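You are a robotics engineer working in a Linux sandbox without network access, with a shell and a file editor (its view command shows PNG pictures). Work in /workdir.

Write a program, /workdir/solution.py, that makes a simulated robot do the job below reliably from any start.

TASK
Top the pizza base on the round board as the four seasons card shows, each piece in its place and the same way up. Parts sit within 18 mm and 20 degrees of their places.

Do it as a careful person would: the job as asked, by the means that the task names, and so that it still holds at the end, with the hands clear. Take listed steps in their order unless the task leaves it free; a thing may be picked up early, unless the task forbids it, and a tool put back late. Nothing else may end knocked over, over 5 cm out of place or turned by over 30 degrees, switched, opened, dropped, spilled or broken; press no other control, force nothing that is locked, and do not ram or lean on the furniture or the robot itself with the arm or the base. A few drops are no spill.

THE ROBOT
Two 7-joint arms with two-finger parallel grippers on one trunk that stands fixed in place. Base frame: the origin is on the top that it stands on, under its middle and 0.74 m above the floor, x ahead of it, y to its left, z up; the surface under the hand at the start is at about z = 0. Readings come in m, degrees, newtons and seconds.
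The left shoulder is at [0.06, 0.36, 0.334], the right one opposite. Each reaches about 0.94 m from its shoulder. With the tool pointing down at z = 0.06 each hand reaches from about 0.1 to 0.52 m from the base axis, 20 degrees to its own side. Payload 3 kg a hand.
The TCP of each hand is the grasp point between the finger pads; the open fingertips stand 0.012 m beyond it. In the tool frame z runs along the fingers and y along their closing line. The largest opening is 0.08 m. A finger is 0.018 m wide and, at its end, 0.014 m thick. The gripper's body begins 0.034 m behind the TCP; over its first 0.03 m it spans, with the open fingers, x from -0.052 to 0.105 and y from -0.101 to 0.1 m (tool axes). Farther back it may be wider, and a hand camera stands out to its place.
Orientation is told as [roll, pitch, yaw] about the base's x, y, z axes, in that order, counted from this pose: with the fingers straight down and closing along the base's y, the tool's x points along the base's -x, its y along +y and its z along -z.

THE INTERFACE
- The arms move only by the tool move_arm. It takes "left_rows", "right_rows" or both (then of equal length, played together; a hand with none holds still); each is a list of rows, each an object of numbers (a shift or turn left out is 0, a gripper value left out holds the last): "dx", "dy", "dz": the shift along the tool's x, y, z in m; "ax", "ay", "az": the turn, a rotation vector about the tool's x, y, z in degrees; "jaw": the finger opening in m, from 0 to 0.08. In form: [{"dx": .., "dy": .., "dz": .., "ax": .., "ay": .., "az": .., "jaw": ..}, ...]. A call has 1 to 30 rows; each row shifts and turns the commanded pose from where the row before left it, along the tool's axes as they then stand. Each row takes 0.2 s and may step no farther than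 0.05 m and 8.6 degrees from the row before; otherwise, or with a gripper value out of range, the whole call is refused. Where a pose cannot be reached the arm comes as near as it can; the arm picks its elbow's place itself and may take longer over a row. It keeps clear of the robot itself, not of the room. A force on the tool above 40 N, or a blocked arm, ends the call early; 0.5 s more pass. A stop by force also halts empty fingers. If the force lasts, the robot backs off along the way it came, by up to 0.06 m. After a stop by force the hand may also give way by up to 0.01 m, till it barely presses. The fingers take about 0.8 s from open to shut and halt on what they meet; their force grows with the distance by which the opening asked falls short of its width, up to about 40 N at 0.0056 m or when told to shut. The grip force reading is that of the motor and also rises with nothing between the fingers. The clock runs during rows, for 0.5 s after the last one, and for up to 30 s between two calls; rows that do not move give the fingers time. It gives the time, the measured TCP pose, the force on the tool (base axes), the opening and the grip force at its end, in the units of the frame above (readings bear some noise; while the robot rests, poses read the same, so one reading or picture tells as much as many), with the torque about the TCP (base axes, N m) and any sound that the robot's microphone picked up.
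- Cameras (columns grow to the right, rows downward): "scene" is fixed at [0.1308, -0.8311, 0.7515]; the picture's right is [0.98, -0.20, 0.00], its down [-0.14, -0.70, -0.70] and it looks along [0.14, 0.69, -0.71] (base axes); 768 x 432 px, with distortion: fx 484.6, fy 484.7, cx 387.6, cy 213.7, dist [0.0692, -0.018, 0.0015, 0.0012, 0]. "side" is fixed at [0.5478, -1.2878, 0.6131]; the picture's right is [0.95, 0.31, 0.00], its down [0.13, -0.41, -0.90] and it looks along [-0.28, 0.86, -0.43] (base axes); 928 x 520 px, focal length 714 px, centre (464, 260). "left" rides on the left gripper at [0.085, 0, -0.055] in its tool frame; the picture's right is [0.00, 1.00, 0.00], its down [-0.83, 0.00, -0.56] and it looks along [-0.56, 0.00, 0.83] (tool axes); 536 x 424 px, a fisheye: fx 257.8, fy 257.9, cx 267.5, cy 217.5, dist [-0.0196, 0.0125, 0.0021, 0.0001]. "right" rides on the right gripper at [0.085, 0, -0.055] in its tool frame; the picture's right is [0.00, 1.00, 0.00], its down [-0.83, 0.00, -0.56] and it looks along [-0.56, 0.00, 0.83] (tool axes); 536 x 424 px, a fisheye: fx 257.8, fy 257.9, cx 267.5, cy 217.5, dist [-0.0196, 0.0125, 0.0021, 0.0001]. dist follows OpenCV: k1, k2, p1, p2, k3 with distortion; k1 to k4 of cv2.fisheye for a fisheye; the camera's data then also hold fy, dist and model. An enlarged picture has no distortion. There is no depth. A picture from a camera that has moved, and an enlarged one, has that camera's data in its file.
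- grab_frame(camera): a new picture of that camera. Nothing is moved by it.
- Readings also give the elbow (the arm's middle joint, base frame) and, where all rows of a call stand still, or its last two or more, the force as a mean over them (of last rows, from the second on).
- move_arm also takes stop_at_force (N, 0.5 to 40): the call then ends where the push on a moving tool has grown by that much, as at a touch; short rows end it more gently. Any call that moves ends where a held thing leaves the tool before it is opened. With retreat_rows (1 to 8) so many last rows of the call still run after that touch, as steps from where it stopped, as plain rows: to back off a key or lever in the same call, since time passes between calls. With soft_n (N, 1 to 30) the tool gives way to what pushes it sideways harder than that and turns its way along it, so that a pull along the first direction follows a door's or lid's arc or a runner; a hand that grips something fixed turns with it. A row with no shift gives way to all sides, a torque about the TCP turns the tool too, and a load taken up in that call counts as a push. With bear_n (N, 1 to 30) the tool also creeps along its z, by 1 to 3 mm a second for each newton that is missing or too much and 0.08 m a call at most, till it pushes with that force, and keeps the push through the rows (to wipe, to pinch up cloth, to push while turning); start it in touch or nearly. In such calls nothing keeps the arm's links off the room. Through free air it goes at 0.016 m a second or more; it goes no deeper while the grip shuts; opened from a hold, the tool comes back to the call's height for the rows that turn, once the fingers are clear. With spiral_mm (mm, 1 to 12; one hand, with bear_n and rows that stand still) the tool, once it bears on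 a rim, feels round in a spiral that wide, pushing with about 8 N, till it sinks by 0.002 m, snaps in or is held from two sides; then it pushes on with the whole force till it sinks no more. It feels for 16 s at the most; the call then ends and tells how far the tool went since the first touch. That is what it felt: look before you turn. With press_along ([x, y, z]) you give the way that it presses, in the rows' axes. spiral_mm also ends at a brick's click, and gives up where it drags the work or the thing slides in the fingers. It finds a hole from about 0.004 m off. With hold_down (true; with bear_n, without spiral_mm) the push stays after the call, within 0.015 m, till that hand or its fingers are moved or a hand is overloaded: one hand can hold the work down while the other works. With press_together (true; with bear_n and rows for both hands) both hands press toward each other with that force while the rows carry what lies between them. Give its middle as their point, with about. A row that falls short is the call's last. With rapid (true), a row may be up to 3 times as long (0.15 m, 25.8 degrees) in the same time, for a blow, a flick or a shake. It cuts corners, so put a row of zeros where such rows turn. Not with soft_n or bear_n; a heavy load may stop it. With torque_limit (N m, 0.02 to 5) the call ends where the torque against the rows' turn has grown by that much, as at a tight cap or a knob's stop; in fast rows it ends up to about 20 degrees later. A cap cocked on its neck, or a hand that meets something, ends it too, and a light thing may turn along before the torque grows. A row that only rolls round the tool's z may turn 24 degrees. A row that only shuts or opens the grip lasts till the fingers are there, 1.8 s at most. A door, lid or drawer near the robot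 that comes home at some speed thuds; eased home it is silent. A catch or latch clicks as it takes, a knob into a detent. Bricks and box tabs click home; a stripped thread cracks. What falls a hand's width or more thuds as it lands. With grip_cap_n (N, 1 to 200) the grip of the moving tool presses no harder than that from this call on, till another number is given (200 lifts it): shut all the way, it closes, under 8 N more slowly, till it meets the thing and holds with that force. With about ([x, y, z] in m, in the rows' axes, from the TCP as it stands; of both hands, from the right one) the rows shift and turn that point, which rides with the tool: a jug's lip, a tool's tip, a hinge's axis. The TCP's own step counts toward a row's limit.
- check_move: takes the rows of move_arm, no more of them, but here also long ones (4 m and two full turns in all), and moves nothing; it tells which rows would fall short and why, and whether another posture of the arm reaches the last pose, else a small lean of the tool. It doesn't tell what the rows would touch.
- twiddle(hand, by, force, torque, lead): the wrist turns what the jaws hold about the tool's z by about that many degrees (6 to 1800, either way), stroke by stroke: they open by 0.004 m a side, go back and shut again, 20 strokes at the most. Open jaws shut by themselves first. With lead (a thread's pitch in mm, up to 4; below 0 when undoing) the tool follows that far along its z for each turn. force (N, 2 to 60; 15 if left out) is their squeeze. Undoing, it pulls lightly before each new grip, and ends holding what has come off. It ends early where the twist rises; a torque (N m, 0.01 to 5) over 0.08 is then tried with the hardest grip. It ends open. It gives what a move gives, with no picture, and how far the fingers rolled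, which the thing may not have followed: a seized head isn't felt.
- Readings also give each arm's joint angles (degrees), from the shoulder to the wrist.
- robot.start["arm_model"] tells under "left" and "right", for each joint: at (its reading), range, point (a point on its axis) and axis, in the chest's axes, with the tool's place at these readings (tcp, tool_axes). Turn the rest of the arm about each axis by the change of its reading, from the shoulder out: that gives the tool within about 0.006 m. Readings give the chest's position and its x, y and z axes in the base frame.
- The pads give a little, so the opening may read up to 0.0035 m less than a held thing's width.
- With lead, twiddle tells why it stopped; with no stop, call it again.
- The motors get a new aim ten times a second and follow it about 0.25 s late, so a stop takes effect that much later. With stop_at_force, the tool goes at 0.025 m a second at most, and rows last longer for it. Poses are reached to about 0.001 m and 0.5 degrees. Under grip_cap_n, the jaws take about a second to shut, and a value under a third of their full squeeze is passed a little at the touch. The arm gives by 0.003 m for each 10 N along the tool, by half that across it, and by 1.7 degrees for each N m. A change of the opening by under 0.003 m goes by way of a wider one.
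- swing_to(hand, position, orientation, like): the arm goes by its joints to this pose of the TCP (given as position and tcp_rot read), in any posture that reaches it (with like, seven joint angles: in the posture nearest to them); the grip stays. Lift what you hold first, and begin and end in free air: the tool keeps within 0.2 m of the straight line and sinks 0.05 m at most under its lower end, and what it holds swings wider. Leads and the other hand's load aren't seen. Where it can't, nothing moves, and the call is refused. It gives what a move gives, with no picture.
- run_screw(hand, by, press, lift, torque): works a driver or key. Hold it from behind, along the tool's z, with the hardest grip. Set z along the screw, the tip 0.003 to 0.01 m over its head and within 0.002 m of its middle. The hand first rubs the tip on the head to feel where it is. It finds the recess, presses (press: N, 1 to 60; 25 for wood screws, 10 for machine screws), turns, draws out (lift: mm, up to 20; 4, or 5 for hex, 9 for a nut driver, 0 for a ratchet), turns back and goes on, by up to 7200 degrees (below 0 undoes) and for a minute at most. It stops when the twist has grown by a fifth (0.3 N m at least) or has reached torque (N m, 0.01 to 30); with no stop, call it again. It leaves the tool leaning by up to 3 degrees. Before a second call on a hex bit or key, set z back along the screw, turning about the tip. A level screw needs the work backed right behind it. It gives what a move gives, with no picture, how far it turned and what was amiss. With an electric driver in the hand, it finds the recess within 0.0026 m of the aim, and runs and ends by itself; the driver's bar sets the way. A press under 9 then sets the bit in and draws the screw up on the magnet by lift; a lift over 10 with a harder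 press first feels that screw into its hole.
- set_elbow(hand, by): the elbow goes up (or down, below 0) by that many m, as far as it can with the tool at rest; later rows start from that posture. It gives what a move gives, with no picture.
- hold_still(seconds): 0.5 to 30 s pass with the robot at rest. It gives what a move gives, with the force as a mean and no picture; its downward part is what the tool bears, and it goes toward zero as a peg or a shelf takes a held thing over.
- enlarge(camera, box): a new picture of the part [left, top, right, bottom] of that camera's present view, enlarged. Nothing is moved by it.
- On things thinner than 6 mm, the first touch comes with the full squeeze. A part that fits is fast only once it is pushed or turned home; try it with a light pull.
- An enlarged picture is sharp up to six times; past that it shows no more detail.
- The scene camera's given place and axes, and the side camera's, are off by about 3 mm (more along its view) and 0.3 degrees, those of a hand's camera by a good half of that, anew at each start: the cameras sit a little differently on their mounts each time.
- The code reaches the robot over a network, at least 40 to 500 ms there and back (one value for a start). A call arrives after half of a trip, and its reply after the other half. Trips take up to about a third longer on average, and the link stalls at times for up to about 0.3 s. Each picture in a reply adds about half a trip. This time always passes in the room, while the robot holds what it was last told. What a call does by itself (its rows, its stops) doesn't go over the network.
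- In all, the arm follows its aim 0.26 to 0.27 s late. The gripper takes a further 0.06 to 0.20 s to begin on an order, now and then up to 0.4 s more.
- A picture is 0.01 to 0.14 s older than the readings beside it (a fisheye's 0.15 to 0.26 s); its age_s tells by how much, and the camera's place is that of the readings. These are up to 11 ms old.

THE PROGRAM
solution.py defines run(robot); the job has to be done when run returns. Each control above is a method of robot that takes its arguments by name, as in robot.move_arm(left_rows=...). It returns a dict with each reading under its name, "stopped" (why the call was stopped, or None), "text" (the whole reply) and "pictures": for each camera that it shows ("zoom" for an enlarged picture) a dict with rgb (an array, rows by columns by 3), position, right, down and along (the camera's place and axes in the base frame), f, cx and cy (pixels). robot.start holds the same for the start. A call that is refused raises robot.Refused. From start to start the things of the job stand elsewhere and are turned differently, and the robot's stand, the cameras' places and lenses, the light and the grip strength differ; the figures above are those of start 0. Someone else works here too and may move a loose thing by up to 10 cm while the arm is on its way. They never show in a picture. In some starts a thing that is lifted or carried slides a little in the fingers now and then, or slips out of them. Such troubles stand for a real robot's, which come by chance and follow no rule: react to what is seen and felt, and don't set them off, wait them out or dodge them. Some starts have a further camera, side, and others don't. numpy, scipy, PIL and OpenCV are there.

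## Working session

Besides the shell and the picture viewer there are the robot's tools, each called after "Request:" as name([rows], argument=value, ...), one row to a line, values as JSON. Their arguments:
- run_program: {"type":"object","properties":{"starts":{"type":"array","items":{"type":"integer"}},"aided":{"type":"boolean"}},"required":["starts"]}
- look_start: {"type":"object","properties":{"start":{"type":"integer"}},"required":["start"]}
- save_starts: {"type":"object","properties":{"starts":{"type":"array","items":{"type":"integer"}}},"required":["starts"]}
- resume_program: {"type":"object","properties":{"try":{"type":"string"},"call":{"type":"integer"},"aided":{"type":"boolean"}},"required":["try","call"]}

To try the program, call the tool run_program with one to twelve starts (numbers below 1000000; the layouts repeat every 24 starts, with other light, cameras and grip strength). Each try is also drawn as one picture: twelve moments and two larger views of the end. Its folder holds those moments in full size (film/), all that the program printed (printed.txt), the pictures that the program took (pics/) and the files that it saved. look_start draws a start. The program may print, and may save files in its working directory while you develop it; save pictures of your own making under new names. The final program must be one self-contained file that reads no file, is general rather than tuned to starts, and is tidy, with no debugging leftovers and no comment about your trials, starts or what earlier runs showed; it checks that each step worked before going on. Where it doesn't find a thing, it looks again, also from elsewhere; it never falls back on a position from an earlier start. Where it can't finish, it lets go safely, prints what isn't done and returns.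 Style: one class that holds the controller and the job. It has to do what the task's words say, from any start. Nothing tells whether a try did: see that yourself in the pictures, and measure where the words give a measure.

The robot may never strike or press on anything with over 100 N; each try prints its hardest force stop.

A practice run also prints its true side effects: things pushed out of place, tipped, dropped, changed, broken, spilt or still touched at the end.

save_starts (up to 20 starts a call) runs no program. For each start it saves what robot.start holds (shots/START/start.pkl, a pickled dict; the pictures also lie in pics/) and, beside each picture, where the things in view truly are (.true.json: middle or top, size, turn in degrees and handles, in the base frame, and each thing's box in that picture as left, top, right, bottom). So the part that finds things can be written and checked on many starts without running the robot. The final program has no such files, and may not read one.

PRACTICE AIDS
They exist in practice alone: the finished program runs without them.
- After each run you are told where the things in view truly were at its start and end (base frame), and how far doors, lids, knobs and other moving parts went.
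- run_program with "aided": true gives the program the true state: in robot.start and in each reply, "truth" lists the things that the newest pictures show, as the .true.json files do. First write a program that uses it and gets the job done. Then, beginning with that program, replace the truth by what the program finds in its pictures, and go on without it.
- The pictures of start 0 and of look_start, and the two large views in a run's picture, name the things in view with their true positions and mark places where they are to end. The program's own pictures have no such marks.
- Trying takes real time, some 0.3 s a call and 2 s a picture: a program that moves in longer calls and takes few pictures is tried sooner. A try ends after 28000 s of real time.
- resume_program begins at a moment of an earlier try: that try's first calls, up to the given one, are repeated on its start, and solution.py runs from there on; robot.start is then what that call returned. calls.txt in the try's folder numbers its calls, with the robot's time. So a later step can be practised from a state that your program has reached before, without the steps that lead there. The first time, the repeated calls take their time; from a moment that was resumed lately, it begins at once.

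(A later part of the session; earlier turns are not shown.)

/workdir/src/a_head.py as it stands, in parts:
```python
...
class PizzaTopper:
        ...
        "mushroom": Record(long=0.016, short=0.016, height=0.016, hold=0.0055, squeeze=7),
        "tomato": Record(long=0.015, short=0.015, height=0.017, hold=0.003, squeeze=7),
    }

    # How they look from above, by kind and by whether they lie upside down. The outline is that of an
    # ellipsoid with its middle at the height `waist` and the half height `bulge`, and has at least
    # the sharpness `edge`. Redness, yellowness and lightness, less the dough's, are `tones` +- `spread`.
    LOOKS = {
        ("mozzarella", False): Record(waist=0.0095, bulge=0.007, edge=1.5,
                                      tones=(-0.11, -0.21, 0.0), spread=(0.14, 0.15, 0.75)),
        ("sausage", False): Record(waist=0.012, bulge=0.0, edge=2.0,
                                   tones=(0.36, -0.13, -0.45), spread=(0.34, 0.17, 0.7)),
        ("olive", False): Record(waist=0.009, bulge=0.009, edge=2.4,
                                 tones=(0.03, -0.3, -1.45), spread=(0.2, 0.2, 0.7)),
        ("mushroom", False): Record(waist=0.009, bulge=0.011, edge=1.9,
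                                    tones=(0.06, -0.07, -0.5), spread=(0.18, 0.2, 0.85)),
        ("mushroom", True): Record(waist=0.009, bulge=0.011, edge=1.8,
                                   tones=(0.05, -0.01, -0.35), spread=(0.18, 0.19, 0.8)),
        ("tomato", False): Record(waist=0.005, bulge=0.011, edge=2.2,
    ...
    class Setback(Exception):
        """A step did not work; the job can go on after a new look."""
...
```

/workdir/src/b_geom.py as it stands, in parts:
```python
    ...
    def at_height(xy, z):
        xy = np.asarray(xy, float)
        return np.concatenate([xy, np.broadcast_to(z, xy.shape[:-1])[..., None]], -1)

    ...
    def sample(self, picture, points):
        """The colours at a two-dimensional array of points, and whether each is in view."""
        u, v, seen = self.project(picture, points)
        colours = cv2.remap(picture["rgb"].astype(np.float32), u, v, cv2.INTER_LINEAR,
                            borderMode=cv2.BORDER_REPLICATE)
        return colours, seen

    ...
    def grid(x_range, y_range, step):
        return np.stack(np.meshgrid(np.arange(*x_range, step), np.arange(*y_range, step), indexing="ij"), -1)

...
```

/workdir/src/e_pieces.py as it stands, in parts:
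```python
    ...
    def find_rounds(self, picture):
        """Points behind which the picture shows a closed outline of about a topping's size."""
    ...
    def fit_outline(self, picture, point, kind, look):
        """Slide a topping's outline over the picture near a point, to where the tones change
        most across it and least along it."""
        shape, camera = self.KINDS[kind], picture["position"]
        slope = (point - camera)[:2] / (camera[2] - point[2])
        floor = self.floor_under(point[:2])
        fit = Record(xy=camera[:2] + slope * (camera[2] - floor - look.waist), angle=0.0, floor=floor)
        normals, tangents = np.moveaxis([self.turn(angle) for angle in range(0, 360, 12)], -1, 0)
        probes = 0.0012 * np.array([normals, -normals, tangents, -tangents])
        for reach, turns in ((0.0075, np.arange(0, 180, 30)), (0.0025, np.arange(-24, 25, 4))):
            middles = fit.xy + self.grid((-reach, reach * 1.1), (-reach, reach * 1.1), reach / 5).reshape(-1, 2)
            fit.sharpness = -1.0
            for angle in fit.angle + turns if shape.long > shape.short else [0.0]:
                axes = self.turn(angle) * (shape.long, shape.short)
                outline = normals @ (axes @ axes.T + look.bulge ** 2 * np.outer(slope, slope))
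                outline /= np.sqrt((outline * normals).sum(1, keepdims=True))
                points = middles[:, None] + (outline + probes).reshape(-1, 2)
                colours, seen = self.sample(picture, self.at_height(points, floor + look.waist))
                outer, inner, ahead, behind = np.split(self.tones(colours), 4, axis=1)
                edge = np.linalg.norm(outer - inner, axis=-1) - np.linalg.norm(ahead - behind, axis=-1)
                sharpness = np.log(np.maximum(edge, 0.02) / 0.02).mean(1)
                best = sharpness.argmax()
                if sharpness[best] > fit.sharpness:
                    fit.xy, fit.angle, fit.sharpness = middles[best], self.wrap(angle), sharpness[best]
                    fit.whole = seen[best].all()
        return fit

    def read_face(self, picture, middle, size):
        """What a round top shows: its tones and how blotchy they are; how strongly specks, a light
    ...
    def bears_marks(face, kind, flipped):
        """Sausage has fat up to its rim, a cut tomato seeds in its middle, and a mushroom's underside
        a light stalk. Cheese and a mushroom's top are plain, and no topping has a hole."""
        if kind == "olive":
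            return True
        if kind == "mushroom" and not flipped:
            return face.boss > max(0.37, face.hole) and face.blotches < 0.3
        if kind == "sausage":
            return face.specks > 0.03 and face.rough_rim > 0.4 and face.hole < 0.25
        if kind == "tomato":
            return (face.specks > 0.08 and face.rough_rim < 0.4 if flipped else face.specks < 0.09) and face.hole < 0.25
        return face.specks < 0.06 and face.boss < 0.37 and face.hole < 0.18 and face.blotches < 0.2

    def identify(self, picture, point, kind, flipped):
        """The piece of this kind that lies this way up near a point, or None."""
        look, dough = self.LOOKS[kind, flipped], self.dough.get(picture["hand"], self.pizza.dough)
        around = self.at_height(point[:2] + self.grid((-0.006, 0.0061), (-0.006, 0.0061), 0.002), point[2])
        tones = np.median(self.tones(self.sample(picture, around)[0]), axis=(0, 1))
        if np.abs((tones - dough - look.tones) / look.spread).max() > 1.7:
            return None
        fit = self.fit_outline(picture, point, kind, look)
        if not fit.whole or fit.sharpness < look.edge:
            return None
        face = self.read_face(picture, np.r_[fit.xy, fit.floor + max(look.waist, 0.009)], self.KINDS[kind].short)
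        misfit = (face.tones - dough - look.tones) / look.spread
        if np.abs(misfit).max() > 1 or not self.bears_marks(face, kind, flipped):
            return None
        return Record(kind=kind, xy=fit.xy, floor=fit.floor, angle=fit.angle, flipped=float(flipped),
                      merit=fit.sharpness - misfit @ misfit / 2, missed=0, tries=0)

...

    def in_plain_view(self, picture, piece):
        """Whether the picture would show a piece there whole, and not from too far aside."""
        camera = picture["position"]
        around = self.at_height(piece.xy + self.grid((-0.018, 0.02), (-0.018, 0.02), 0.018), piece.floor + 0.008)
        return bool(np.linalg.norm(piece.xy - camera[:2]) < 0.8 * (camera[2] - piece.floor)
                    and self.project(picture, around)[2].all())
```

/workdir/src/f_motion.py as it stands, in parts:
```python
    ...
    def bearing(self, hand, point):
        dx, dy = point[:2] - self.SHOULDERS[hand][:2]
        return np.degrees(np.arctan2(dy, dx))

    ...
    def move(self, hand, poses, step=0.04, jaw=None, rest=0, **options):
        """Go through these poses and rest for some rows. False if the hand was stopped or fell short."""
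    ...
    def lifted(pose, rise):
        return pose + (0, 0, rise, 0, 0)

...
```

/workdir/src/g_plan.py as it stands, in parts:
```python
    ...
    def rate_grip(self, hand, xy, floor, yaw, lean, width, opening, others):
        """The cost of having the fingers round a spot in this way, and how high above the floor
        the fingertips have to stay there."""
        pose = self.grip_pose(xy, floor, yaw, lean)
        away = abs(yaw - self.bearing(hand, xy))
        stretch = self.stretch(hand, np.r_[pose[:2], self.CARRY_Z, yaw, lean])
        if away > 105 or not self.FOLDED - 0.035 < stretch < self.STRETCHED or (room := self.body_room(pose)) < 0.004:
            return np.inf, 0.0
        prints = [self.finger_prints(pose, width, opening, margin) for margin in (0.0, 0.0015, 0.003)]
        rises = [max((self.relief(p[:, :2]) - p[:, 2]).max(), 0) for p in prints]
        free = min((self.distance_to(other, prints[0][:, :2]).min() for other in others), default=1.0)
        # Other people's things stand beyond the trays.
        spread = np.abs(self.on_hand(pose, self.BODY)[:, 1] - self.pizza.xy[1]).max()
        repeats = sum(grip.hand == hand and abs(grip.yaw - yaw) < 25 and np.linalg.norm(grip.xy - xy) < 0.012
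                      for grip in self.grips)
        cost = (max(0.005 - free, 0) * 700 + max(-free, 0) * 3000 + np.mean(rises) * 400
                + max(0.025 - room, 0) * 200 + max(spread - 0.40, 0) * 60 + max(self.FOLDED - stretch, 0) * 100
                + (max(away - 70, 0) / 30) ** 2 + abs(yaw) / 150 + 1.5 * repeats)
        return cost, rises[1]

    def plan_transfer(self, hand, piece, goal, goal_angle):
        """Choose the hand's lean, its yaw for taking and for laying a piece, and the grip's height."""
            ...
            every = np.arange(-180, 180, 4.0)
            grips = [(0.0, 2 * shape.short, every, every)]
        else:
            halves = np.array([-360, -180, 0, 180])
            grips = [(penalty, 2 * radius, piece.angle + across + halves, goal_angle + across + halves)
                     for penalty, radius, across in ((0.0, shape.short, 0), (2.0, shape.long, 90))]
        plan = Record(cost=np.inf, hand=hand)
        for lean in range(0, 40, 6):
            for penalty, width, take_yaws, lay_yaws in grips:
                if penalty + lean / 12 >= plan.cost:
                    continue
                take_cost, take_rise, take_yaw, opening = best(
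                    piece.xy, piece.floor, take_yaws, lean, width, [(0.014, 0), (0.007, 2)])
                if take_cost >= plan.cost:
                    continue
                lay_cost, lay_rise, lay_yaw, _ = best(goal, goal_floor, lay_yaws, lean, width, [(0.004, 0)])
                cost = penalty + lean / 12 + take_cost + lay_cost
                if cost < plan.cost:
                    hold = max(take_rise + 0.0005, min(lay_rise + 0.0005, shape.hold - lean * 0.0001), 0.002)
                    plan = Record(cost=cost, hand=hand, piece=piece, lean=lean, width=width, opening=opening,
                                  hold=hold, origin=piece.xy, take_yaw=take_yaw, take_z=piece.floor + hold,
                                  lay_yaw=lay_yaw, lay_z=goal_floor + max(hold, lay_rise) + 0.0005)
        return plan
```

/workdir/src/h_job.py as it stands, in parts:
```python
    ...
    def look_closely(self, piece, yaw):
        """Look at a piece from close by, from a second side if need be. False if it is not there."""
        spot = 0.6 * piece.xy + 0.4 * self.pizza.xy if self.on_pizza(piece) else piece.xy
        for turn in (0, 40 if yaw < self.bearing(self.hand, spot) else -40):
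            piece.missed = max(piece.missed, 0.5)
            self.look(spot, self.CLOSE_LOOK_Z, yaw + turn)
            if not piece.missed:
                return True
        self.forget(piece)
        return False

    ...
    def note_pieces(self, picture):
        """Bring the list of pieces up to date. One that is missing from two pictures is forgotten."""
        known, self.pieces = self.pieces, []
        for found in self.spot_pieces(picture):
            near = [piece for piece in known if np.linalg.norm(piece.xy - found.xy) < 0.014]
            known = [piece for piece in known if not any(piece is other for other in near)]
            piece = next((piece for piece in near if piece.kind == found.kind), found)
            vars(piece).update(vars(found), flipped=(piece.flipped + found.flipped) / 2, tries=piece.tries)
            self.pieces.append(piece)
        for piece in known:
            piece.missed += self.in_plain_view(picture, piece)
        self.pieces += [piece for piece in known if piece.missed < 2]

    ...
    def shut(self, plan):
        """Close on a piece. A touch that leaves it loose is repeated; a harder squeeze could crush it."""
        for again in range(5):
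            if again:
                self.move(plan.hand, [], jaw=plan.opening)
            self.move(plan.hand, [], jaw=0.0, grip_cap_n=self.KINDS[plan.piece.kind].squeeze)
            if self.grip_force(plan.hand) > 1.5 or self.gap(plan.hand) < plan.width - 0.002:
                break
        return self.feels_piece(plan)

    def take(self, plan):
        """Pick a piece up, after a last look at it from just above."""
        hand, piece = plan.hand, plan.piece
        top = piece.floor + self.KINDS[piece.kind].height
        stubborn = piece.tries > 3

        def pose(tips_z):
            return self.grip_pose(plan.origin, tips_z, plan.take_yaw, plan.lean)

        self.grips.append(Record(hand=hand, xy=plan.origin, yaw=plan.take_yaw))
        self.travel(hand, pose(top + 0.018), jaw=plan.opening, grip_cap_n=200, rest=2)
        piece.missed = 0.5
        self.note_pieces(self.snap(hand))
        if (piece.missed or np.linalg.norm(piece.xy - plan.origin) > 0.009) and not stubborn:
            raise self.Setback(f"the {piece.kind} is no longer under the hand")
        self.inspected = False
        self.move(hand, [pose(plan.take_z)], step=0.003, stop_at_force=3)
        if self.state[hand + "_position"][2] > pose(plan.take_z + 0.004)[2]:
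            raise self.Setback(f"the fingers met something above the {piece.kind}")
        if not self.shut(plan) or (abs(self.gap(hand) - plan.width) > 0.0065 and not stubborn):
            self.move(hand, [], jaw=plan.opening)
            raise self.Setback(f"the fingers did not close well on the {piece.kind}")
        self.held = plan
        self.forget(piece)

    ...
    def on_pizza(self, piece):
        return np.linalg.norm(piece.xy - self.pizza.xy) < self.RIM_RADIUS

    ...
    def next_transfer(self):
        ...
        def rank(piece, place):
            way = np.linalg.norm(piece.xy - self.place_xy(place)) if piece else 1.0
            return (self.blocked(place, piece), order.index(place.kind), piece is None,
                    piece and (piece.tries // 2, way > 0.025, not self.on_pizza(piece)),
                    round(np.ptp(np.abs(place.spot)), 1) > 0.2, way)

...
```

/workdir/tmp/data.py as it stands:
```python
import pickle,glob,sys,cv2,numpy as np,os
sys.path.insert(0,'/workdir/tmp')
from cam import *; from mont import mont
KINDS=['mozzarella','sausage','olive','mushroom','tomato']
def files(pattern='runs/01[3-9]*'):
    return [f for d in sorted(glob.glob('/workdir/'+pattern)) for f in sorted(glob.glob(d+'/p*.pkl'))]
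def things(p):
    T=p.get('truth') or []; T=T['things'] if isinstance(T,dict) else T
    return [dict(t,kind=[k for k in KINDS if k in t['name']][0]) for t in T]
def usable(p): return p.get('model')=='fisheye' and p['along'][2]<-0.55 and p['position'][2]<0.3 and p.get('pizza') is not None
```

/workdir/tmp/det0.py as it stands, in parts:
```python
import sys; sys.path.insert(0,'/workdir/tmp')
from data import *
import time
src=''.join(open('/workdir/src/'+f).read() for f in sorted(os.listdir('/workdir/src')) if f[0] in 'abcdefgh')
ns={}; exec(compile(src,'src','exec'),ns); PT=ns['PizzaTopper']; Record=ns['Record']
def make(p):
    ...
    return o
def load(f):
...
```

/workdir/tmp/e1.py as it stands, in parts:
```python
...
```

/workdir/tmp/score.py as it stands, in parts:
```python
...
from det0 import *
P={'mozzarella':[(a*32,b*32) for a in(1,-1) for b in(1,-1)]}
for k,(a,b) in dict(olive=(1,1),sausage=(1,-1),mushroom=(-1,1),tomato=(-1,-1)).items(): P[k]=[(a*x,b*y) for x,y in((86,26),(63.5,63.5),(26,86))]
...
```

```bash
cd /workdir/runs; for d in 020_start112 020_start71 024_start112 024_start41 024_start71 023_start71; do echo $d; cut -c1-330 $d/printed.txt | head -5; done; grep -n "grip_cap_n" 024_start71/solution.py | tail -3 | cut -c1-200;  grep -n "grip_cap_n" 020_start71/solution.py | tail -2 | cut -c1-200
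```

```text
020_start112
l cap 1 jaw 0: 1.5s 34.6/8.2 32.9/1.8 32.9/2.2 32.9/2.2 up 32.9/2.5 dn 32.9/2.1 [3]32.9/1.7 [4]29.6/0.2 [5]28.3/4.7 [6]28.3/5.3 [7]28.3/4.9 [8]28.0/5.7 [10]26.7/7.3 [12]24.7/9.7
l cap 2 jaw 0: 1.7s 33.5/5.2 32.6/2.6 32.6/2.8 32.6/2.8 up 32.6/2.5 dn 32.6/2.5 [3]32.6/2.5 [4]32.6/2.8 [5]31.9/3.6 [6]31.9/3.4 [7]31.0/4.2 [8]30.7/5.5 [10]29.2/7.6 [12]27.7/11.4
r cap 2 jaw 0.0315: 2.3s 33.4/4.5 32.7/2.3 32.7/3.1 32.7/2.8 up 32.7/2.5 dn 32.7/2.4 [3]32.7/2.7 [4]32.7/2.3 [5]29.0/11.1 [6]28.3/6.0 [7]28.3/6.5 [8]28.3/6.5 [10]27.5/8.4 [12]27.2/9.7
r cap 3 jaw 0: 2.3s 32.0/6.1 31.8/3.5 31.8/4.2 31.8/4.0 up 31.8/3.8 dn 31.8/4.1 [3]31.8/4.0 [4]31.8/3.8 [5]31.8/3.5 [6]31.8/3.7 [7]30.0/5.5 [8]30.0/4.9 [10]27.6/7.6 [12]25.6/9.4
020_start71
l cap 1 jaw 0: 1.7s 36.3/0.9 30.4/7.3 28.0/7.7 29.0/3.8 up 29.6/3.6 dn 29.5/4.0 [3]29.5/4.6 [4]29.5/4.3 [5]29.5/3.8 [6]29.5/4.4 [7]29.0/5.0 [8]28.5/6.3 [10]27.6/7.8 [12]26.7/8.9
l cap 2 jaw 0: 2.2s 33.8/1.2 33.8/1.9 33.8/1.0 33.8/1.7 up 29.3/0.1! dn 0.7/0.2! [3]0.0/4.0 [4]0.0/4.8 [5]0.0/4.3 [6]0.0/4.6 [7]0.0/4.2 [8]0.0/4.0 [10]0.0/4.1 [12]0.0/4.4
r cap 2 jaw 0.0315: 1.5s 33.8/5.8 32.9/2.5 33.0/2.8 33.0/3.1 up 33.0/3.0 dn 33.0/2.3 [3]33.0/2.7 [4]33.0/3.0 [5]29.0/5.2 [6]28.5/5.5 [7]28.5/5.9 [8]28.5/5.3 [10]27.8/7.2 [12]25.7/8.6
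r cap 3 jaw 0: 1.7s 35.2/2.7 35.1/2.2 35.1/1.9 35.1/2.6 up 35.2/1.4 dn 24.5/0.1! [3]0.2/28.7 [4]0.2/28.9 [5]0.2/28.5 [6]0.2/28.8 [7]0.2/28.5 [8]0.2/28.9 [10]0.2/29.1 [12]0.2/28.6
024_start112
A 35.2/0.7 >32.1/3.2! 34.3/1.0 >34.3/1.3 34.1/0.6 >34.1/0.5 34.5/1.0 >34.5/0.9 34.1/0.9 >34.1/1.4 33.9/1.7 >33.8/1.0 35.3/0.9 >35.3/0.8 33.2/6.5 >31.7/2.8!
B 33.8/1.5 >32.6/3.1 34.6/8.0 >32.1/3.2 33.7/5.0 >32.9/2.5 31.7/4.5 >32.6/7.4! 34.4/2.3 >34.1/1.5 34.9/0.8 >34.9/0.7 34.2/1.6 >34.1/1.6 35.0/1.2 >31.8/1.9!
C 36.0/0.5 >33.0/0.0! 33.0/0.8 >33.2/1.0! 34.0/0.9 >46.9/0.1! 33.1/1.0 >33.1/0.6! 33.7/9.7 >33.1/0.2! 32.6/1.2 >33.2/0.5 33.4/0.0 >33.4/0.3 32.4/0.9 >32.4/0.6
D 33.5/1.7 >33.5/2.2 33.7/0.2 >31.3/5.0 34.6/8.4 >32.8/2.8 33.9/6.6 >32.5/2.8 33.7/1.5 >33.7/2.3 34.2/4.7 >33.4/2.1 34.0/5.7 >32.9/2.2 34.5/1.9 >34.6/1.3
024_start41
A 35.3/0.7 >35.3/0.4 35.6/0.8 >35.6/0.4 33.1/2.7 >33.1/2.4 34.6/1.4 >34.6/1.7 34.7/1.6 >34.7/1.0 35.4/0.8 >32.1/2.8 35.5/0.5 >35.5/0.4 33.4/2.1 >32.9/2.0
B 32.9/0.9 >32.5/2.9 33.5/6.5 >32.6/3.0! 34.8/1.3 >34.6/0.8 35.0/1.4 >32.9/2.7 33.3/0.8 >46.1/0.0! 32.1/6.7 >31.3/0.0! 31.4/1.8! >31.4/0.9 31.8/1.0 >31.4/0.0!
C 35.7/1.0 >35.7/1.4 36.1/0.7 >36.1/1.0 36.1/0.6 >36.1/0.2 36.4/0.4 >33.8/2.3! 35.9/0.8 >35.9/0.6 36.4/0.7 >36.4/0.7 36.5/0.3 >34.2/2.0 36.5/0.9 >36.5/0.9
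D 33.2/5.4 >32.5/3.7 35.2/1.5 >32.1/3.4 35.0/1.0 >35.0/1.5 35.4/1.2 >30.0/0.0! 30.9/0.5 >29.8/0.8 29.3/3.3 >30.0/0.4 30.1/0.4 >30.0/0.5! 25.3/15.8 >30.0/0.6
024_start71
A 35.4/0.7 >35.4/0.6 36.2/0.6 >32.4/3.1 36.5/0.6 >33.0/2.8 36.4/7.7 >33.7/2.5 35.8/1.2 >35.8/1.2 34.7/7.1 >33.6/2.1 35.9/0.9 >35.9/0.4 33.6/4.5 >32.4/3.1
B 34.0/6.5 >32.6/2.1 34.7/1.1 >40.0/0.1! 31.8/1.2 >31.7/0.8 31.2/0.7! >31.2/1.3 28.5/22.6 >31.5/0.0! 31.4/0.0 >31.4/0.1 31.6/0.0 >31.6/0.0 30.8/0.9 >31.7/0.0
C 36.3/0.1 >36.3/0.7 36.5/0.7 >32.9/0.5! 33.3/0.6 >33.3/0.8 32.6/1.3 >33.2/0.4 33.6/0.5 >33.0/0.2 28.0/17.2 >33.1/0.1 33.1/0.1 >33.1/0.4 33.5/0.4 >33.5/0.3
D 32.9/7.4 >31.7/4.1 33.6/5.4 >32.9/2.6 34.0/3.3 >33.7/2.3 34.6/1.7 >34.6/1.3 35.1/1.9 >35.1/2.0 34.4/8.1 >33.2/2.4 34.8/1.4 >34.8/1.6 33.8/4.7 >33.5/2.3
023_start71
A 35.3/0.6 >35.3/0.9 35.5/0.6 >35.5/0.9 36.4/0.6 >32.6/2.7 33.7/5.7 >32.6/3.0 35.6/0.6 >35.6/0.7 35.5/0.6 >35.5/1.2 36.0/1.1 >36.0/1.0 35.3/0.7 >35.3/1.2
B 34.1/1.5 >27.3/9.7 32.1/8.1 >27.8/4.4 31.0/10.6 >27.0/5.1 31.3/0.4 >26.2/0.0 28.5/1.9 >27.3/3.3 27.3/8.0 >27.1/5.0 30.0/1.8 >27.3/4.4 27.2/0.3 >27.1/5.3
C 33.9/0.2! >33.5/2.0 33.3/0.0! >33.5/0.2 33.7/0.8 >33.6/0.0 33.6/0.0 >33.6/0.7 33.7/0.1 >33.7/0.6 33.7/0.2 >33.8/0.5 33.6/0.3 >33.6/0.3 34.0/0.0 >34.0/0.2
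D 33.9/2.5! >33.9/1.7 33.7/2.7! >33.6/2.4 34.0/1.8! >34.0/2.2 33.9/2.2! >33.9/2.3 33.3/10.1 >33.8/0.5! 34.0/0.7 >33.8/0.5 33.7/1.2 >33.9/0.4 34.2/0.8 >33.9/0.9
738:        self.move(plan.hand, [], jaw=self.KINDS[plan.piece.kind].shut, grip_cap_n=self.SQUEEZE)
1061:                self.move(hand, [], jaw=jaw, grip_cap_n=cap)
1060:            self.move(hand, [], jaw=jaw, grip_cap_n=cap); note('%.1fs ' % (self.state['t'] - t))
1065:                self.move(hand, [], jaw=0, grip_cap_n=c, rest=3); note('[%d]' % c)
```

```bash
cd /workdir && grep -B9 -A5 RECOVER runs/029_start212/log.txt | sed 's/ q=\[[^]]*\]//; s/move_arm move<//' | cut -c1-170 | grep -v "picture\|grab_"; python3 - <<'EOF'
s=open('src/g_plan.py').read()
old='''        cost = (max(0.005 - free, 0) * 700 + max(-free, 0) * 3000 + np.mean(rises) * 400
                + max(0.025 - room, 0) * 200 + max(spread - 0.40, 0) * 60 + max(self.FOLDED - stretch, 0) * 100
                + (max(away - 70, 0) / 30) ** 2 + abs(yaw) / 150 + 1.5 * repeats)
'''
new='''        # A tightly folded arm has no room for a wrist that is turned far aside.
        cramp = max(self.FOLDED + 0.04 * min(away / 80, 1) ** 2 - stretch, 0)
        cost = (max(0.005 - free, 0) * 700 + max(-free, 0) * 3000 + np.mean(rises) * 400
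                + max(0.025 - room, 0) * 200 + max(spread - 0.40, 0) * 60 + cramp * 100
                + (max(away - 70, 0) / 30) ** 2 + abs(yaw) / 150 + 1.5 * repeats)
'''
assert old in s; open('src/g_plan.py','w').write(s.replace(old,new))
s=open('src/h_job.py').read()
old='''        for turn in (0, 40 if yaw < self.bearing(self.hand, spot) else -40):
'''
new='''        bearing = self.bearing(self.hand, spot)
        yaw = np.clip(yaw, bearing - 60, bearing + 60)
        for turn in (0, 40 if yaw < bearing else -40):
'''
assert old in s; s=s.replace(old,new)
s=s.replace("for again in range(5):","for again in range(8):")
old='''        if self.state[hand + "_position"][2] > pose(plan.take_z + 0.004)[2]:
            raise self.Setback(f"the fingers met something above the {piece.kind}")
'''
new='''        too_low = pose(plan.take_z)[2] - self.state[hand + "_position"][2]
        if too_low < -0.004:
            raise self.Setback(f"the fingers met something above the {piece.kind}")
        if too_low > 0.0007:
            self.move(hand, [self.lifted(self.pose(hand), too_low)])
'''
assert old in s; s=s.replace(old,new)
old="piece and (piece.tries // 2, way > 0.025, not self.on_pizza(piece)),"
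new="piece and (piece.missed >= 1, piece.tries // 2, way > 0.025, not self.on_pizza(piece)),"
assert old in s; s=s.replace(old,new)
open('src/h_job.py','w').write(s)
EOF
cat > tmp/plans.py <<'EOF'
from det0 import *
p=load(sorted(glob.glob('/workdir/runs/029_start204/p0*.pkl'))[-1]); o=make(p); o.grips=[]
T=things(p); P=[Record(kind=t['kind'],xy=np.array(t['centre'][:2]),angle=t['yaw'],floor=.02) for t in T]
order=list(o.KINDS)
P.sort(key=lambda q:(order.index(q.kind),np.ptp(np.abs(q.xy-o.pizza.xy))>0.03))
for q in P:
    right=q.kind in('sausage','tomato') or (q.kind=='mozzarella' and q.xy[1]<o.pizza.xy[1])
    src=Record(kind=q.kind,xy=np.array([0.35,-0.42 if right else 0.05]),angle=40,floor=.008)
    pl=o.plan_transfer('right' if right else 'left',src,q.xy,q.angle); o.pieces.append(q)
    print(q.kind[:4],q.xy.round(2),'cost %.1f lean %d take %d lay %d away %d layz %.1f hold %.1f'%(pl.cost,pl.lean,pl.take_yaw,pl.lay_yaw,pl.lay_yaw-o.bearing(pl.hand,q.xy),pl.lay_z*1000,pl.hold*1000))
EOF
cd tmp && python3 plans.py
```

```text
   sees oliv(388,-93,86) mush(433,30)
   PLAN mushroom left [0.433 0.03 ] cost 3.6 lean 6 hold 0.0049 take_yaw 0 lay_yaw 16 lay_z 0.027
208 go<travel<take t=405.7 left rows=5 pos=[0.434, 0.03, 0.0537] rot=[0.0, 6.1, -0.5] F=[-0.4, -0.2, -0.3] gap=0.0461 g=0.1 {'grip_cap_n': 200}
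   sees mush(430,30)
210 take<take<transfer t=409.3 left rows=10 pos=[0.4332, 0.0289, 0.0261] rot=[0.0, 6.1, -0.5] F=[-0.5, 0.2, -0.5] gap=0.0461 g=0.0 {'stop_at_force': 3}
211 shut<take<take t=413.7 left rows=1 pos=[0.4334, 0.03, 0.0258] rot=[0.0, 6.1, -0.4] F=[0.5, -0.1, 0.1] gap=0.0000 g=27.6 {'grip_cap_n': 7}
212 take<take<transfer t=415.1 left rows=1 pos=[0.4334, 0.03, 0.0258] rot=[0.0, 6.1, -0.4] F=[0.5, 0.2, -0.8] gap=0.0455 g=0.1 {}
   RECOVER the fingers did not close well on the mushroom
213 recover<recover<top_pizza t=416.4 left rows=3 pos=[0.4331, 0.0293, 0.0494] rot=[0.0, 6.0, -0.5] F=[-0.2, 0.1, -1.1] gap=0.0455 g=0.1 {}
214 go<travel<view t=418.6 left rows=7 pos=[0.4224, 0.0308, 0.1995] rot=[0.1, -0.1, -0.3] F=[0.0, -0.8, 0.1] gap=0.0596 g=0.0 {}
   sees oliv(387,-94,-90) mozz(328,-152) mozz(389,-152) mush(295,-116) oliv(425,-118,-90) oliv(447,-157,-90) mush(337,-95) mush(345,75)
mozz [ 0.39 -0.22] cost 2.4 lean 6 take 0 lay -40 away -63 layz 24.6 hold 2.0
mozz [ 0.39 -0.16] cost 2.2 lean 0 take 0 lay 0 away 57 layz 26.0 hold 2.0
mozz [ 0.32 -0.16] cost 2.2 lean 0 take 0 lay 0 away 62 layz 26.0 hold 2.0
mozz [ 0.32 -0.22] cost 2.2 lean 6 take 0 lay 40 away 11 layz 26.0 hold 2.0
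saus [ 0.42 -0.25] cost 0.8 lean 6 take 0 lay -40 away -56 layz 22.5 hold 2.0
saus [ 0.44 -0.21] cost 4.1 lean 6 take 0 lay 12 away -8 layz 28.9 hold 3.4
saus [ 0.38 -0.27] cost 4.2 lean 6 take 0 lay 80 away 64 layz 28.7 hold 3.4
oliv [ 0.42 -0.12] cost 2.4 lean 0 take 40 lay -90 away -36 layz 24.0 hold 3.5
oliv [ 0.44 -0.16] cost 5.8 lean 0 take -50 lay -1 away 52 layz 26.0 hold 5.5
oliv [ 0.38 -0.1 ] cost 4.0 lean 6 take 40 lay -89 away -33 layz 26.0 hold 4.9
mush [ 0.3  -0.12] cost 0.2 lean 0 take 0 lay -24 away 40 layz 22.5 hold 2.0
mush [ 0.33 -0.1 ] cost 2.9 lean 0 take 0 lay -100 away -40 layz 26.0 hold 5.5
mush [ 0.27 -0.16] cost 2.6 lean 0 take 0 lay 12 away 79 layz 26.0 hold 5.5
toma [ 0.29 -0.25] cost 1.8 lean 18 take 0 lay 44 away 19 layz 22.5 hold 2.0
toma [ 0.33 -0.27] cost 6.1 lean 36 take 0 lay 96 away 77 layz 26.0 hold 2.0
toma [ 0.27 -0.21] cost 3.7 lean 18 take 0 lay 0 away -34 layz 26.0 hold 2.0
```

```bash
cd /workdir && python3 - <<'EOF'
s=open('src/g_plan.py').read()
s=s.replace('''            for penalty, width, take_yaws, lay_yaws in grips:
                if penalty + lean / 12 >= plan.cost:
                    continue
''','''            for penalty, width, take_yaws, lay_yaws in grips:
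                penalty += lean / 12 + (lean / 30) ** 4
                if penalty >= plan.cost:
                    continue
''').replace("cost = penalty + lean / 12 + take_cost + lay_cost","cost = penalty + take_cost + lay_cost")
open('src/g_plan.py','w').write(s)
EOF
cd tmp && python3 plans.py | tail -4; python3 prep.py '028*' '029*' >/dev/null; python3 e1.py '02[89]*' && python3 e2.py
```

```text
mush [ 0.27 -0.16] cost 2.6 lean 0 take 0 lay 12 away 79 layz 26.0 hold 5.5
toma [ 0.29 -0.25] cost 1.9 lean 18 take 0 lay 44 away 19 layz 22.5 hold 2.0
toma [ 0.33 -0.27] cost 6.4 lean 6 take 0 lay 8 away -10 layz 31.1 hold 2.4
toma [ 0.27 -0.21] cost 3.8 lean 18 take 0 lay 0 away -34 layz 26.0 hold 2.0
1288 time 0.6853822258688649 1.9795300960540771
mozzarella 0 plain 1524 miss 21 found 1879 wrong 5 flip 0 false 0 err [1.6 3.2 4.5 8.2]
sausage 0 plain 582 miss 0 found 829 wrong 0 flip 0 false 2 err [ 1.8  5.1 11.4 13.6]
olive 0 plain 465 miss 0 found 733 wrong 0 flip 0 false 0 err [1.7 3.6 5.3 6.8]
olive 1 plain 9 miss 0 found 14 wrong 0 flip 0 false 0 err [1.6 3.4 3.7 3.8]
mushroom 0 plain 655 miss 1 found 949 wrong 0 flip 0 false 0 err [2.  4.5 5.8 7. ]
tomato 0 plain 643 miss 1 found 870 wrong 0 flip 0 false 0 err [1.5 4.  5.1 6.6]
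angle [ 2.  7.  8. 13. 27.]
```

View /workdir/tmp/a.png

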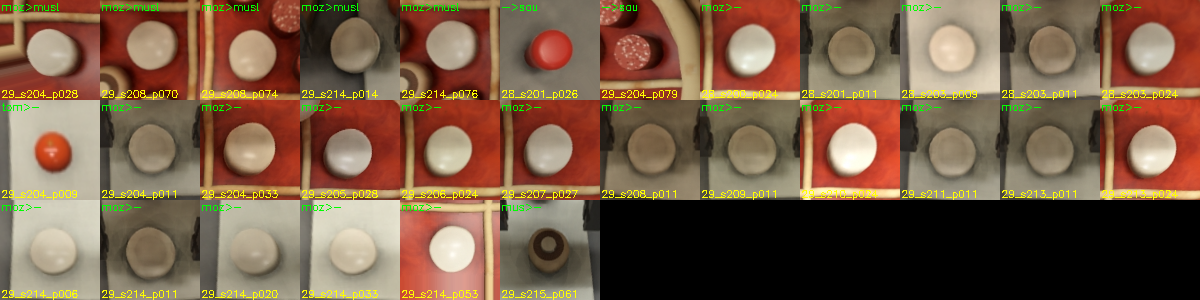

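```bash
cd /workdir/tmp && cat > e3.py <<'EOF'
from e2 import *
np.set_printoptions(precision=2)
big=[r for r in R if r['t'] and r['s'] and r['h']<0.2 and np.linalg.norm(r['s']['xy']-r['t']['centre'][:2])>0.009]
for tag,L in(('miss',miss),('wrong',wrong),('big',big[:8]),('false',false)):
  for r in L:
    p=load(r['f']); o=make(p); t=r['t']; c=np.array(t['centre']) if t else np.r_[r['s']['xy'],.02]; cam=p['position']
    kind=t['kind'] if t else r['s']['kind']; pt=cam+(c-cam)*(cam[2]-.022)/(cam[2]-c[2]); pts=o.find_rounds(p); i=np.linalg.norm(pts-pt,axis=1).argmin()
    look=o.LOOKS[kind,False]; fit=o.fit_outline(p,pts[i],kind,look); face=o.read_face(p,np.r_[fit.xy,fit.floor+max(look.waist,.009)],o.KINDS[kind].short)
    print(tag,os.path.basename(r['f'])[4:-4],kind[:4],p['by'],'h%.2f'%cam[2],'cand %.0f'%(np.linalg.norm(pts[i]-pt)*1000),'err %.0f'%(np.linalg.norm(fit.xy-c[:2])*1000),'whole',int(fit.whole),'sh %.1f'%fit.sharpness,(face.tones-p['dough'][p['hand']]-look.tones)/look.spread,np.array([face.specks,face.boss,face.hole,face.blotches,face.rough_rim]), 'merit %.1f'%r['s']['merit'] if r['s'] else '')
EOF
python3 e3.py
```

```text
miss s200_p024 mozz view h0.13 cand 3 err 1 whole 0 sh 3.6 [ 0.28  0.14 -0.04] [0.   0.08 0.03 0.06 0.44] 
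miss s201_p011 mozz take h0.14 cand 1 err 1 whole 1 sh 3.0 [ 0.61  1.   -0.69] [0.01 0.04 0.05 0.08 0.62] 
miss s203_p009 mozz view h0.27 cand 2 err 2 whole 1 sh 2.4 [ 1.02  0.64 -0.18] [ 0.    0.06 -0.01  0.02  0.29] 
miss s203_p011 mozz take h0.14 cand 2 err 2 whole 1 sh 3.0 [ 1.43  1.28 -0.88] [0.01 0.02 0.06 0.08 0.8 ] 
miss s203_p024 mozz view h0.13 cand 3 err 2 whole 0 sh 3.6 [0.22 0.08 0.01] [0.01 0.07 0.03 0.05 0.44] 
miss s204_p009 toma view h0.27 cand 3 err 2 whole 1 sh 3.5 [-0.17  0.3   0.11] [0.1  0.34 0.   0.47 0.12] 
miss s204_p011 mozz take h0.14 cand 3 err 2 whole 1 sh 3.0 [ 0.71  1.07 -0.67] [0.   0.03 0.05 0.07 0.44] 
miss s204_p033 mozz view h0.13 cand 3 err 3 whole 0 sh 3.1 [ 0.15 -0.05 -0.  ] [0.   0.14 0.05 0.09 0.68] 
miss s205_p028 mozz view h0.13 cand 0 err 3 whole 0 sh 3.8 [ 0.14  0.1  -0.01] [0.   0.13 0.05 0.07 0.64] 
miss s206_p024 mozz view h0.13 cand 1 err 2 whole 0 sh 3.8 [ 0.1  -0.    0.05] [0.   0.06 0.02 0.05 0.52] 
miss s207_p027 mozz view h0.13 cand 2 err 2 whole 0 sh 3.8 [0.2 0.1 0. ] [0.01 0.07 0.02 0.05 0.5 ] 
miss s208_p011 mozz take h0.14 cand 3 err 2 whole 1 sh 2.9 [ 0.78  1.25 -0.8 ] [0.01 0.01 0.05 0.07 0.99] 
miss s209_p011 mozz take h0.15 cand 1 err 1 whole 1 sh 2.8 [ 0.62  1.12 -0.64] [0.01 0.07 0.05 0.08 0.74] 
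miss s210_p024 mozz view h0.13 cand 4 err 2 whole 0 sh 3.6 [ 0.29  0.16 -0.01] [0.   0.03 0.01 0.06 0.38] 
miss s211_p011 mozz take h0.14 cand 1 err 2 whole 1 sh 2.9 [ 0.63  1.15 -0.51] [0.01 0.05 0.04 0.05 0.72] 
miss s213_p011 mozz take h0.14 cand 1 err 1 whole 1 sh 3.0 [ 0.57  1.18 -0.77] [0.01 0.02 0.05 0.07 0.72] 
miss s213_p024 mozz view h0.13 cand 4 err 2 whole 0 sh 3.8 [ 0.33  0.24 -0.06] [0.   0.09 0.04 0.07 0.39] 
miss s214_p006 mozz view h0.26 cand 2 err 3 whole 1 sh 1.5 [ 0.19  0.47 -0.13] [0.   0.05 0.02 0.03 0.44] 
miss s214_p011 mozz take h0.14 cand 1 err 2 whole 1 sh 2.5 [ 0.8   1.23 -0.82] [0.01 0.05 0.03 0.03 1.03] 
miss s214_p020 mozz view h0.16 cand 2 err 3 whole 1 sh 1.4 [ 0.33  0.61 -0.3 ] [ 0.    0.1  -0.    0.03  0.52] 
miss s214_p033 mozz view h0.26 cand 1 err 3 whole 1 sh 1.4 [ 0.18  0.41 -0.11] [0.   0.03 0.01 0.02 0.45] 
miss s214_p053 mozz view h0.16 cand 2 err 2 whole 0 sh 3.2 [ 0.06 -0.09  0.12] [ 0.    0.04 -0.    0.03  0.23] 
miss s215_p061 mush take h0.12 cand 5 err 2 whole 1 sh 2.6 [ 0.52  0.68 -1.24] [0.26 0.81 0.58 0.15 0.3 ] 
wrong s204_p028 mozz take h0.13 cand 3 err 5 whole 0 sh 3.6 [ 0.21  0.32 -0.14] [0.   0.08 0.01 0.02 0.3 ] merit 2.0
wrong s208_p070 mozz view h0.15 cand 1 err 1 whole 0 sh 3.5 [ 0.35  0.43 -0.18] [0.   0.06 0.01 0.05 0.51] merit 1.5
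wrong s208_p074 mozz view h0.15 cand 1 err 1 whole 0 sh 3.7 [ 0.3   0.08 -0.12] [0.   0.07 0.01 0.04 0.62] merit 1.1
wrong s214_p014 mozz take h0.14 cand 1 err 3 whole 1 sh 2.2 [ 0.83  1.05 -0.71] [0.01 0.08 0.06 0.09 0.77] merit 1.8
wrong s214_p076 mozz view h0.14 cand 4 err 4 whole 0 sh 3.4 [ 0.2   0.14 -0.13] [0.   0.04 0.01 0.04 0.6 ] merit 1.3
big s204_p074 saus view h0.17 cand 3 err 1 whole 0 sh 3.1 [-0.09 -0.28  0.53] [0.16 0.21 0.04 0.15 0.97] merit 2.0
big s205_p051 saus view h0.17 cand 3 err 4 whole 1 sh 2.6 [ 0.27 -0.    0.33] [0.22 0.44 0.07 0.19 0.75] merit 2.0
big s205_p084 saus view h0.16 cand 7 err 1 whole 1 sh 3.3 [ 0.1  -0.12  0.31] [0.22 0.22 0.06 0.18 0.66] merit 2.1
big s205_p091 saus view h0.18 cand 1 err 6 whole 1 sh 2.9 [ 0.06 -0.07  0.42] [0.17 0.41 0.05 0.15 0.89] merit 2.1
big s206_p071 saus view h0.17 cand 7 err 10 whole 1 sh 2.2 [ 0.2  -0.19  0.4 ] [0.26 0.8  0.   0.65 0.51] merit 2.1
big s208_p072 saus view h0.16 cand 6 err 1 whole 1 sh 3.5 [-0.14 -0.24  0.67] [0.14 0.21 0.05 0.16 0.9 ] merit 2.1
big s208_p076 saus view h0.16 cand 5 err 1 whole 0 sh 2.9 [ 0.15 -0.    0.18] [0.2  0.19 0.05 0.19 0.93] merit 2.1
big s209_p041 saus view h0.17 cand 4 err 2 whole 1 sh 2.9 [0.14 0.06 0.37] [0.1  0.3  0.07 0.15 0.94] merit 1.9
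false s201_p026 saus view h0.17 cand 2 err 0 whole 1 sh 3.4 [ 0.91 -0.5   0.1 ] [ 0.05  0.35 -0.02  0.35  0.82] merit 2.9
false s204_p079 saus take h0.14 cand 8 err 0 whole 1 sh 2.2 [ 0.24 -0.2   0.14] [ 0.25  0.63 -0.02  0.41  0.53] merit 2.2
```

```bash
cd /workdir && python3 - <<'EOF'
s=open('src/e_pieces.py').read()
a=s.index("    def identify"); b=s.index("    def in_plain_view")
s=s[:a]+'''    def tone_misfit(self, picture, look, tones):
        """How far tones are from a look's, in its spreads. What lies in shade looks a little warmer."""
        excess = tones - self.dough.get(picture["hand"], self.pizza.dough) - look.tones
        return (excess + np.minimum(excess[..., 2:], 0) * (0.1, 0.15, 0)) / look.spread

    def identify(self, picture, point, kind, flipped):
        """The piece of this kind that lies this way up near a point, or None.
        Its merit is higher if such a piece is known to be there."""
        look = self.LOOKS[kind, flipped]
        around = self.at_height(point[:2] + self.grid((-0.008, 0.0081), (-0.008, 0.0081), 0.002), point[2])
        tones = cv2.blur(self.tones(self.sample(picture, around)[0]), (3, 3))
        if np.percentile(np.abs(self.tone_misfit(picture, look, tones)).max(-1), 25) > 1.3:
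            return None
        fit = self.fit_outline(picture, point, kind, look)
        if fit.sharpness < look.edge:
            return None
        face = self.read_face(picture, np.r_[fit.xy, fit.floor + max(look.waist, 0.009)], self.KINDS[kind].short)
        misfit = self.tone_misfit(picture, look, face.tones)
        if np.abs(misfit).max() > 1.3 or not self.bears_marks(face, kind, flipped):
            return None
        known = any(piece.kind == kind and np.linalg.norm(piece.xy - fit.xy) < 0.012 for piece in self.pieces)
        return Record(kind=kind, flipped=float(flipped), merit=fit.sharpness - misfit @ misfit / 2 + 0.7 * known,
                      missed=0, tries=0, **vars(fit))

    def spot_pieces(self, picture):
        """The toppings that a picture shows whole. Of two readings of the same thing the better one counts."""
        camera, found, pieces = picture["position"], [], []
        for point in self.find_rounds(picture):
            behind_card = self.card and (point - self.card.point) @ self.card.normal < 0.01
            if not behind_card and np.linalg.norm((point - camera)[:2]) < 1.1 * (camera[2] - point[2]):
                found += [self.identify(picture, point, *look) for look in self.LOOKS]
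        for piece in sorted(filter(None, found), key=lambda piece: -piece.merit):
            if all(np.linalg.norm(piece.xy - other.xy) > 0.02 for other in pieces):
                pieces.append(piece)
        return [piece for piece in pieces if piece.whole]

'''+s[b:]
s=s.replace("fit.whole = seen[best].all()","fit.whole = seen[best].mean() > 0.8")
s=s.replace("face.specks > 0.03 and face.rough_rim > 0.4 and face.hole < 0.25","face.specks > 0.06 and face.rough_rim > 0.4 and face.hole < 0.25 and face.blotches < 0.38")
s=s.replace("self.grid((-0.018, 0.02), (-0.018, 0.02), 0.018), piece.floor + 0.008)","self.grid((-0.018, 0.02), (-0.018, 0.02), 0.018), piece.floor + 0.012)")
s=s.replace("face.specks > 0.08 and face.rough_rim < 0.4 if flipped else face.specks < 0.09","face.specks > 0.09 and face.rough_rim < 0.4 if flipped else face.specks < 0.11")
open('src/e_pieces.py','w').write(s)
s=open('src/a_head.py').read()
s=s.replace("bulge=0.007, edge=1.5","bulge=0.007, edge=1.4").replace("bulge=0.0, edge=2.0","bulge=0.0, edge=2.2")
open('src/a_head.py','w').write(s)
s=open('src/h_job.py').read()
old='''        known, self.pieces = self.pieces, []
        for found in self.spot_pieces(picture):
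'''
new='''        shown = self.spot_pieces(picture)
        known, self.pieces = self.pieces, []
        for found in shown:
'''
assert old in s; open('src/h_job.py','w').write(s.replace(old,new))
EOF
cd tmp; sed -i 's/(face.tones-p\[.dough.\]\[p\[.hand.\]\]-look.tones)\/look.spread/o.tone_misfit(p,look,face.tones)/' e3.py; (python3 e1.py && python3 e2.py && python3 e3.py) > e.out 2>&1; cat e.out | head -80
```

```text
Still running in the background as job /tmp/bash_jobs.1000/abc873592c85 (pid 5660).
```

```bash
cd /workdir/tmp && head -70 e.out | cut -c1-170
```

```text
2179 time 0.6628490685869544 2.1742119789123535
mozzarella 0 plain 2435 miss 3 found 3140 wrong 1 flip 0 false 9 err [ 1.7  3.6  4.6 10.6]
mozzarella 1 plain 10 miss 0 found 12 wrong 0 flip 0 false 0 err [2.3 3.4 3.5 3.5]
sausage 0 plain 1040 miss 8 found 1446 wrong 3 flip 0 false 0 err [ 1.9  4.6  6.  13. ]
sausage 1 plain 1 miss 0 found 1 wrong 0 flip 0 false 0 err [0.5 0.5 0.5 0.5]
olive 0 plain 881 miss 0 found 1321 wrong 0 flip 0 false 4 err [1.8 3.8 5.1 7.3]
olive 1 plain 9 miss 0 found 15 wrong 0 flip 0 false 0 err [1.9 3.4 3.7 3.8]
mushroom 0 plain 1077 miss 0 found 1587 wrong 0 flip 0 false 0 err [2.  4.5 5.6 7. ]
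mushroom 1 plain 84 miss 1 found 129 wrong 0 flip 0 false 0 err [2.4 5.2 6.4 7. ]
tomato 0 plain 1070 miss 0 found 1468 wrong 0 flip 0 false 30 err [1.6 4.  4.9 6.6]
tomato 1 plain 85 miss 6 found 118 wrong 3 flip 6 false 1 err [1.8 3.6 6.2 6.2]
angle [ 2.   7.   8.  12.2 29. ]
Traceback (most recent call last):
  File "/workdir/tmp/e3.py", line 9, in <module>
    print(tag,os.path.basename(r['f'])[4:-4],kind[:4],p['by'],'h%.2f'%cam[2],'cand %.0f'%(np.linalg.norm(pts[i]-pt)*1000),'err %.0f'%(np.linalg.norm(fit.xy-c[:2])*1000),'
                                                      ~^^^^^^
KeyError: 'by'
```

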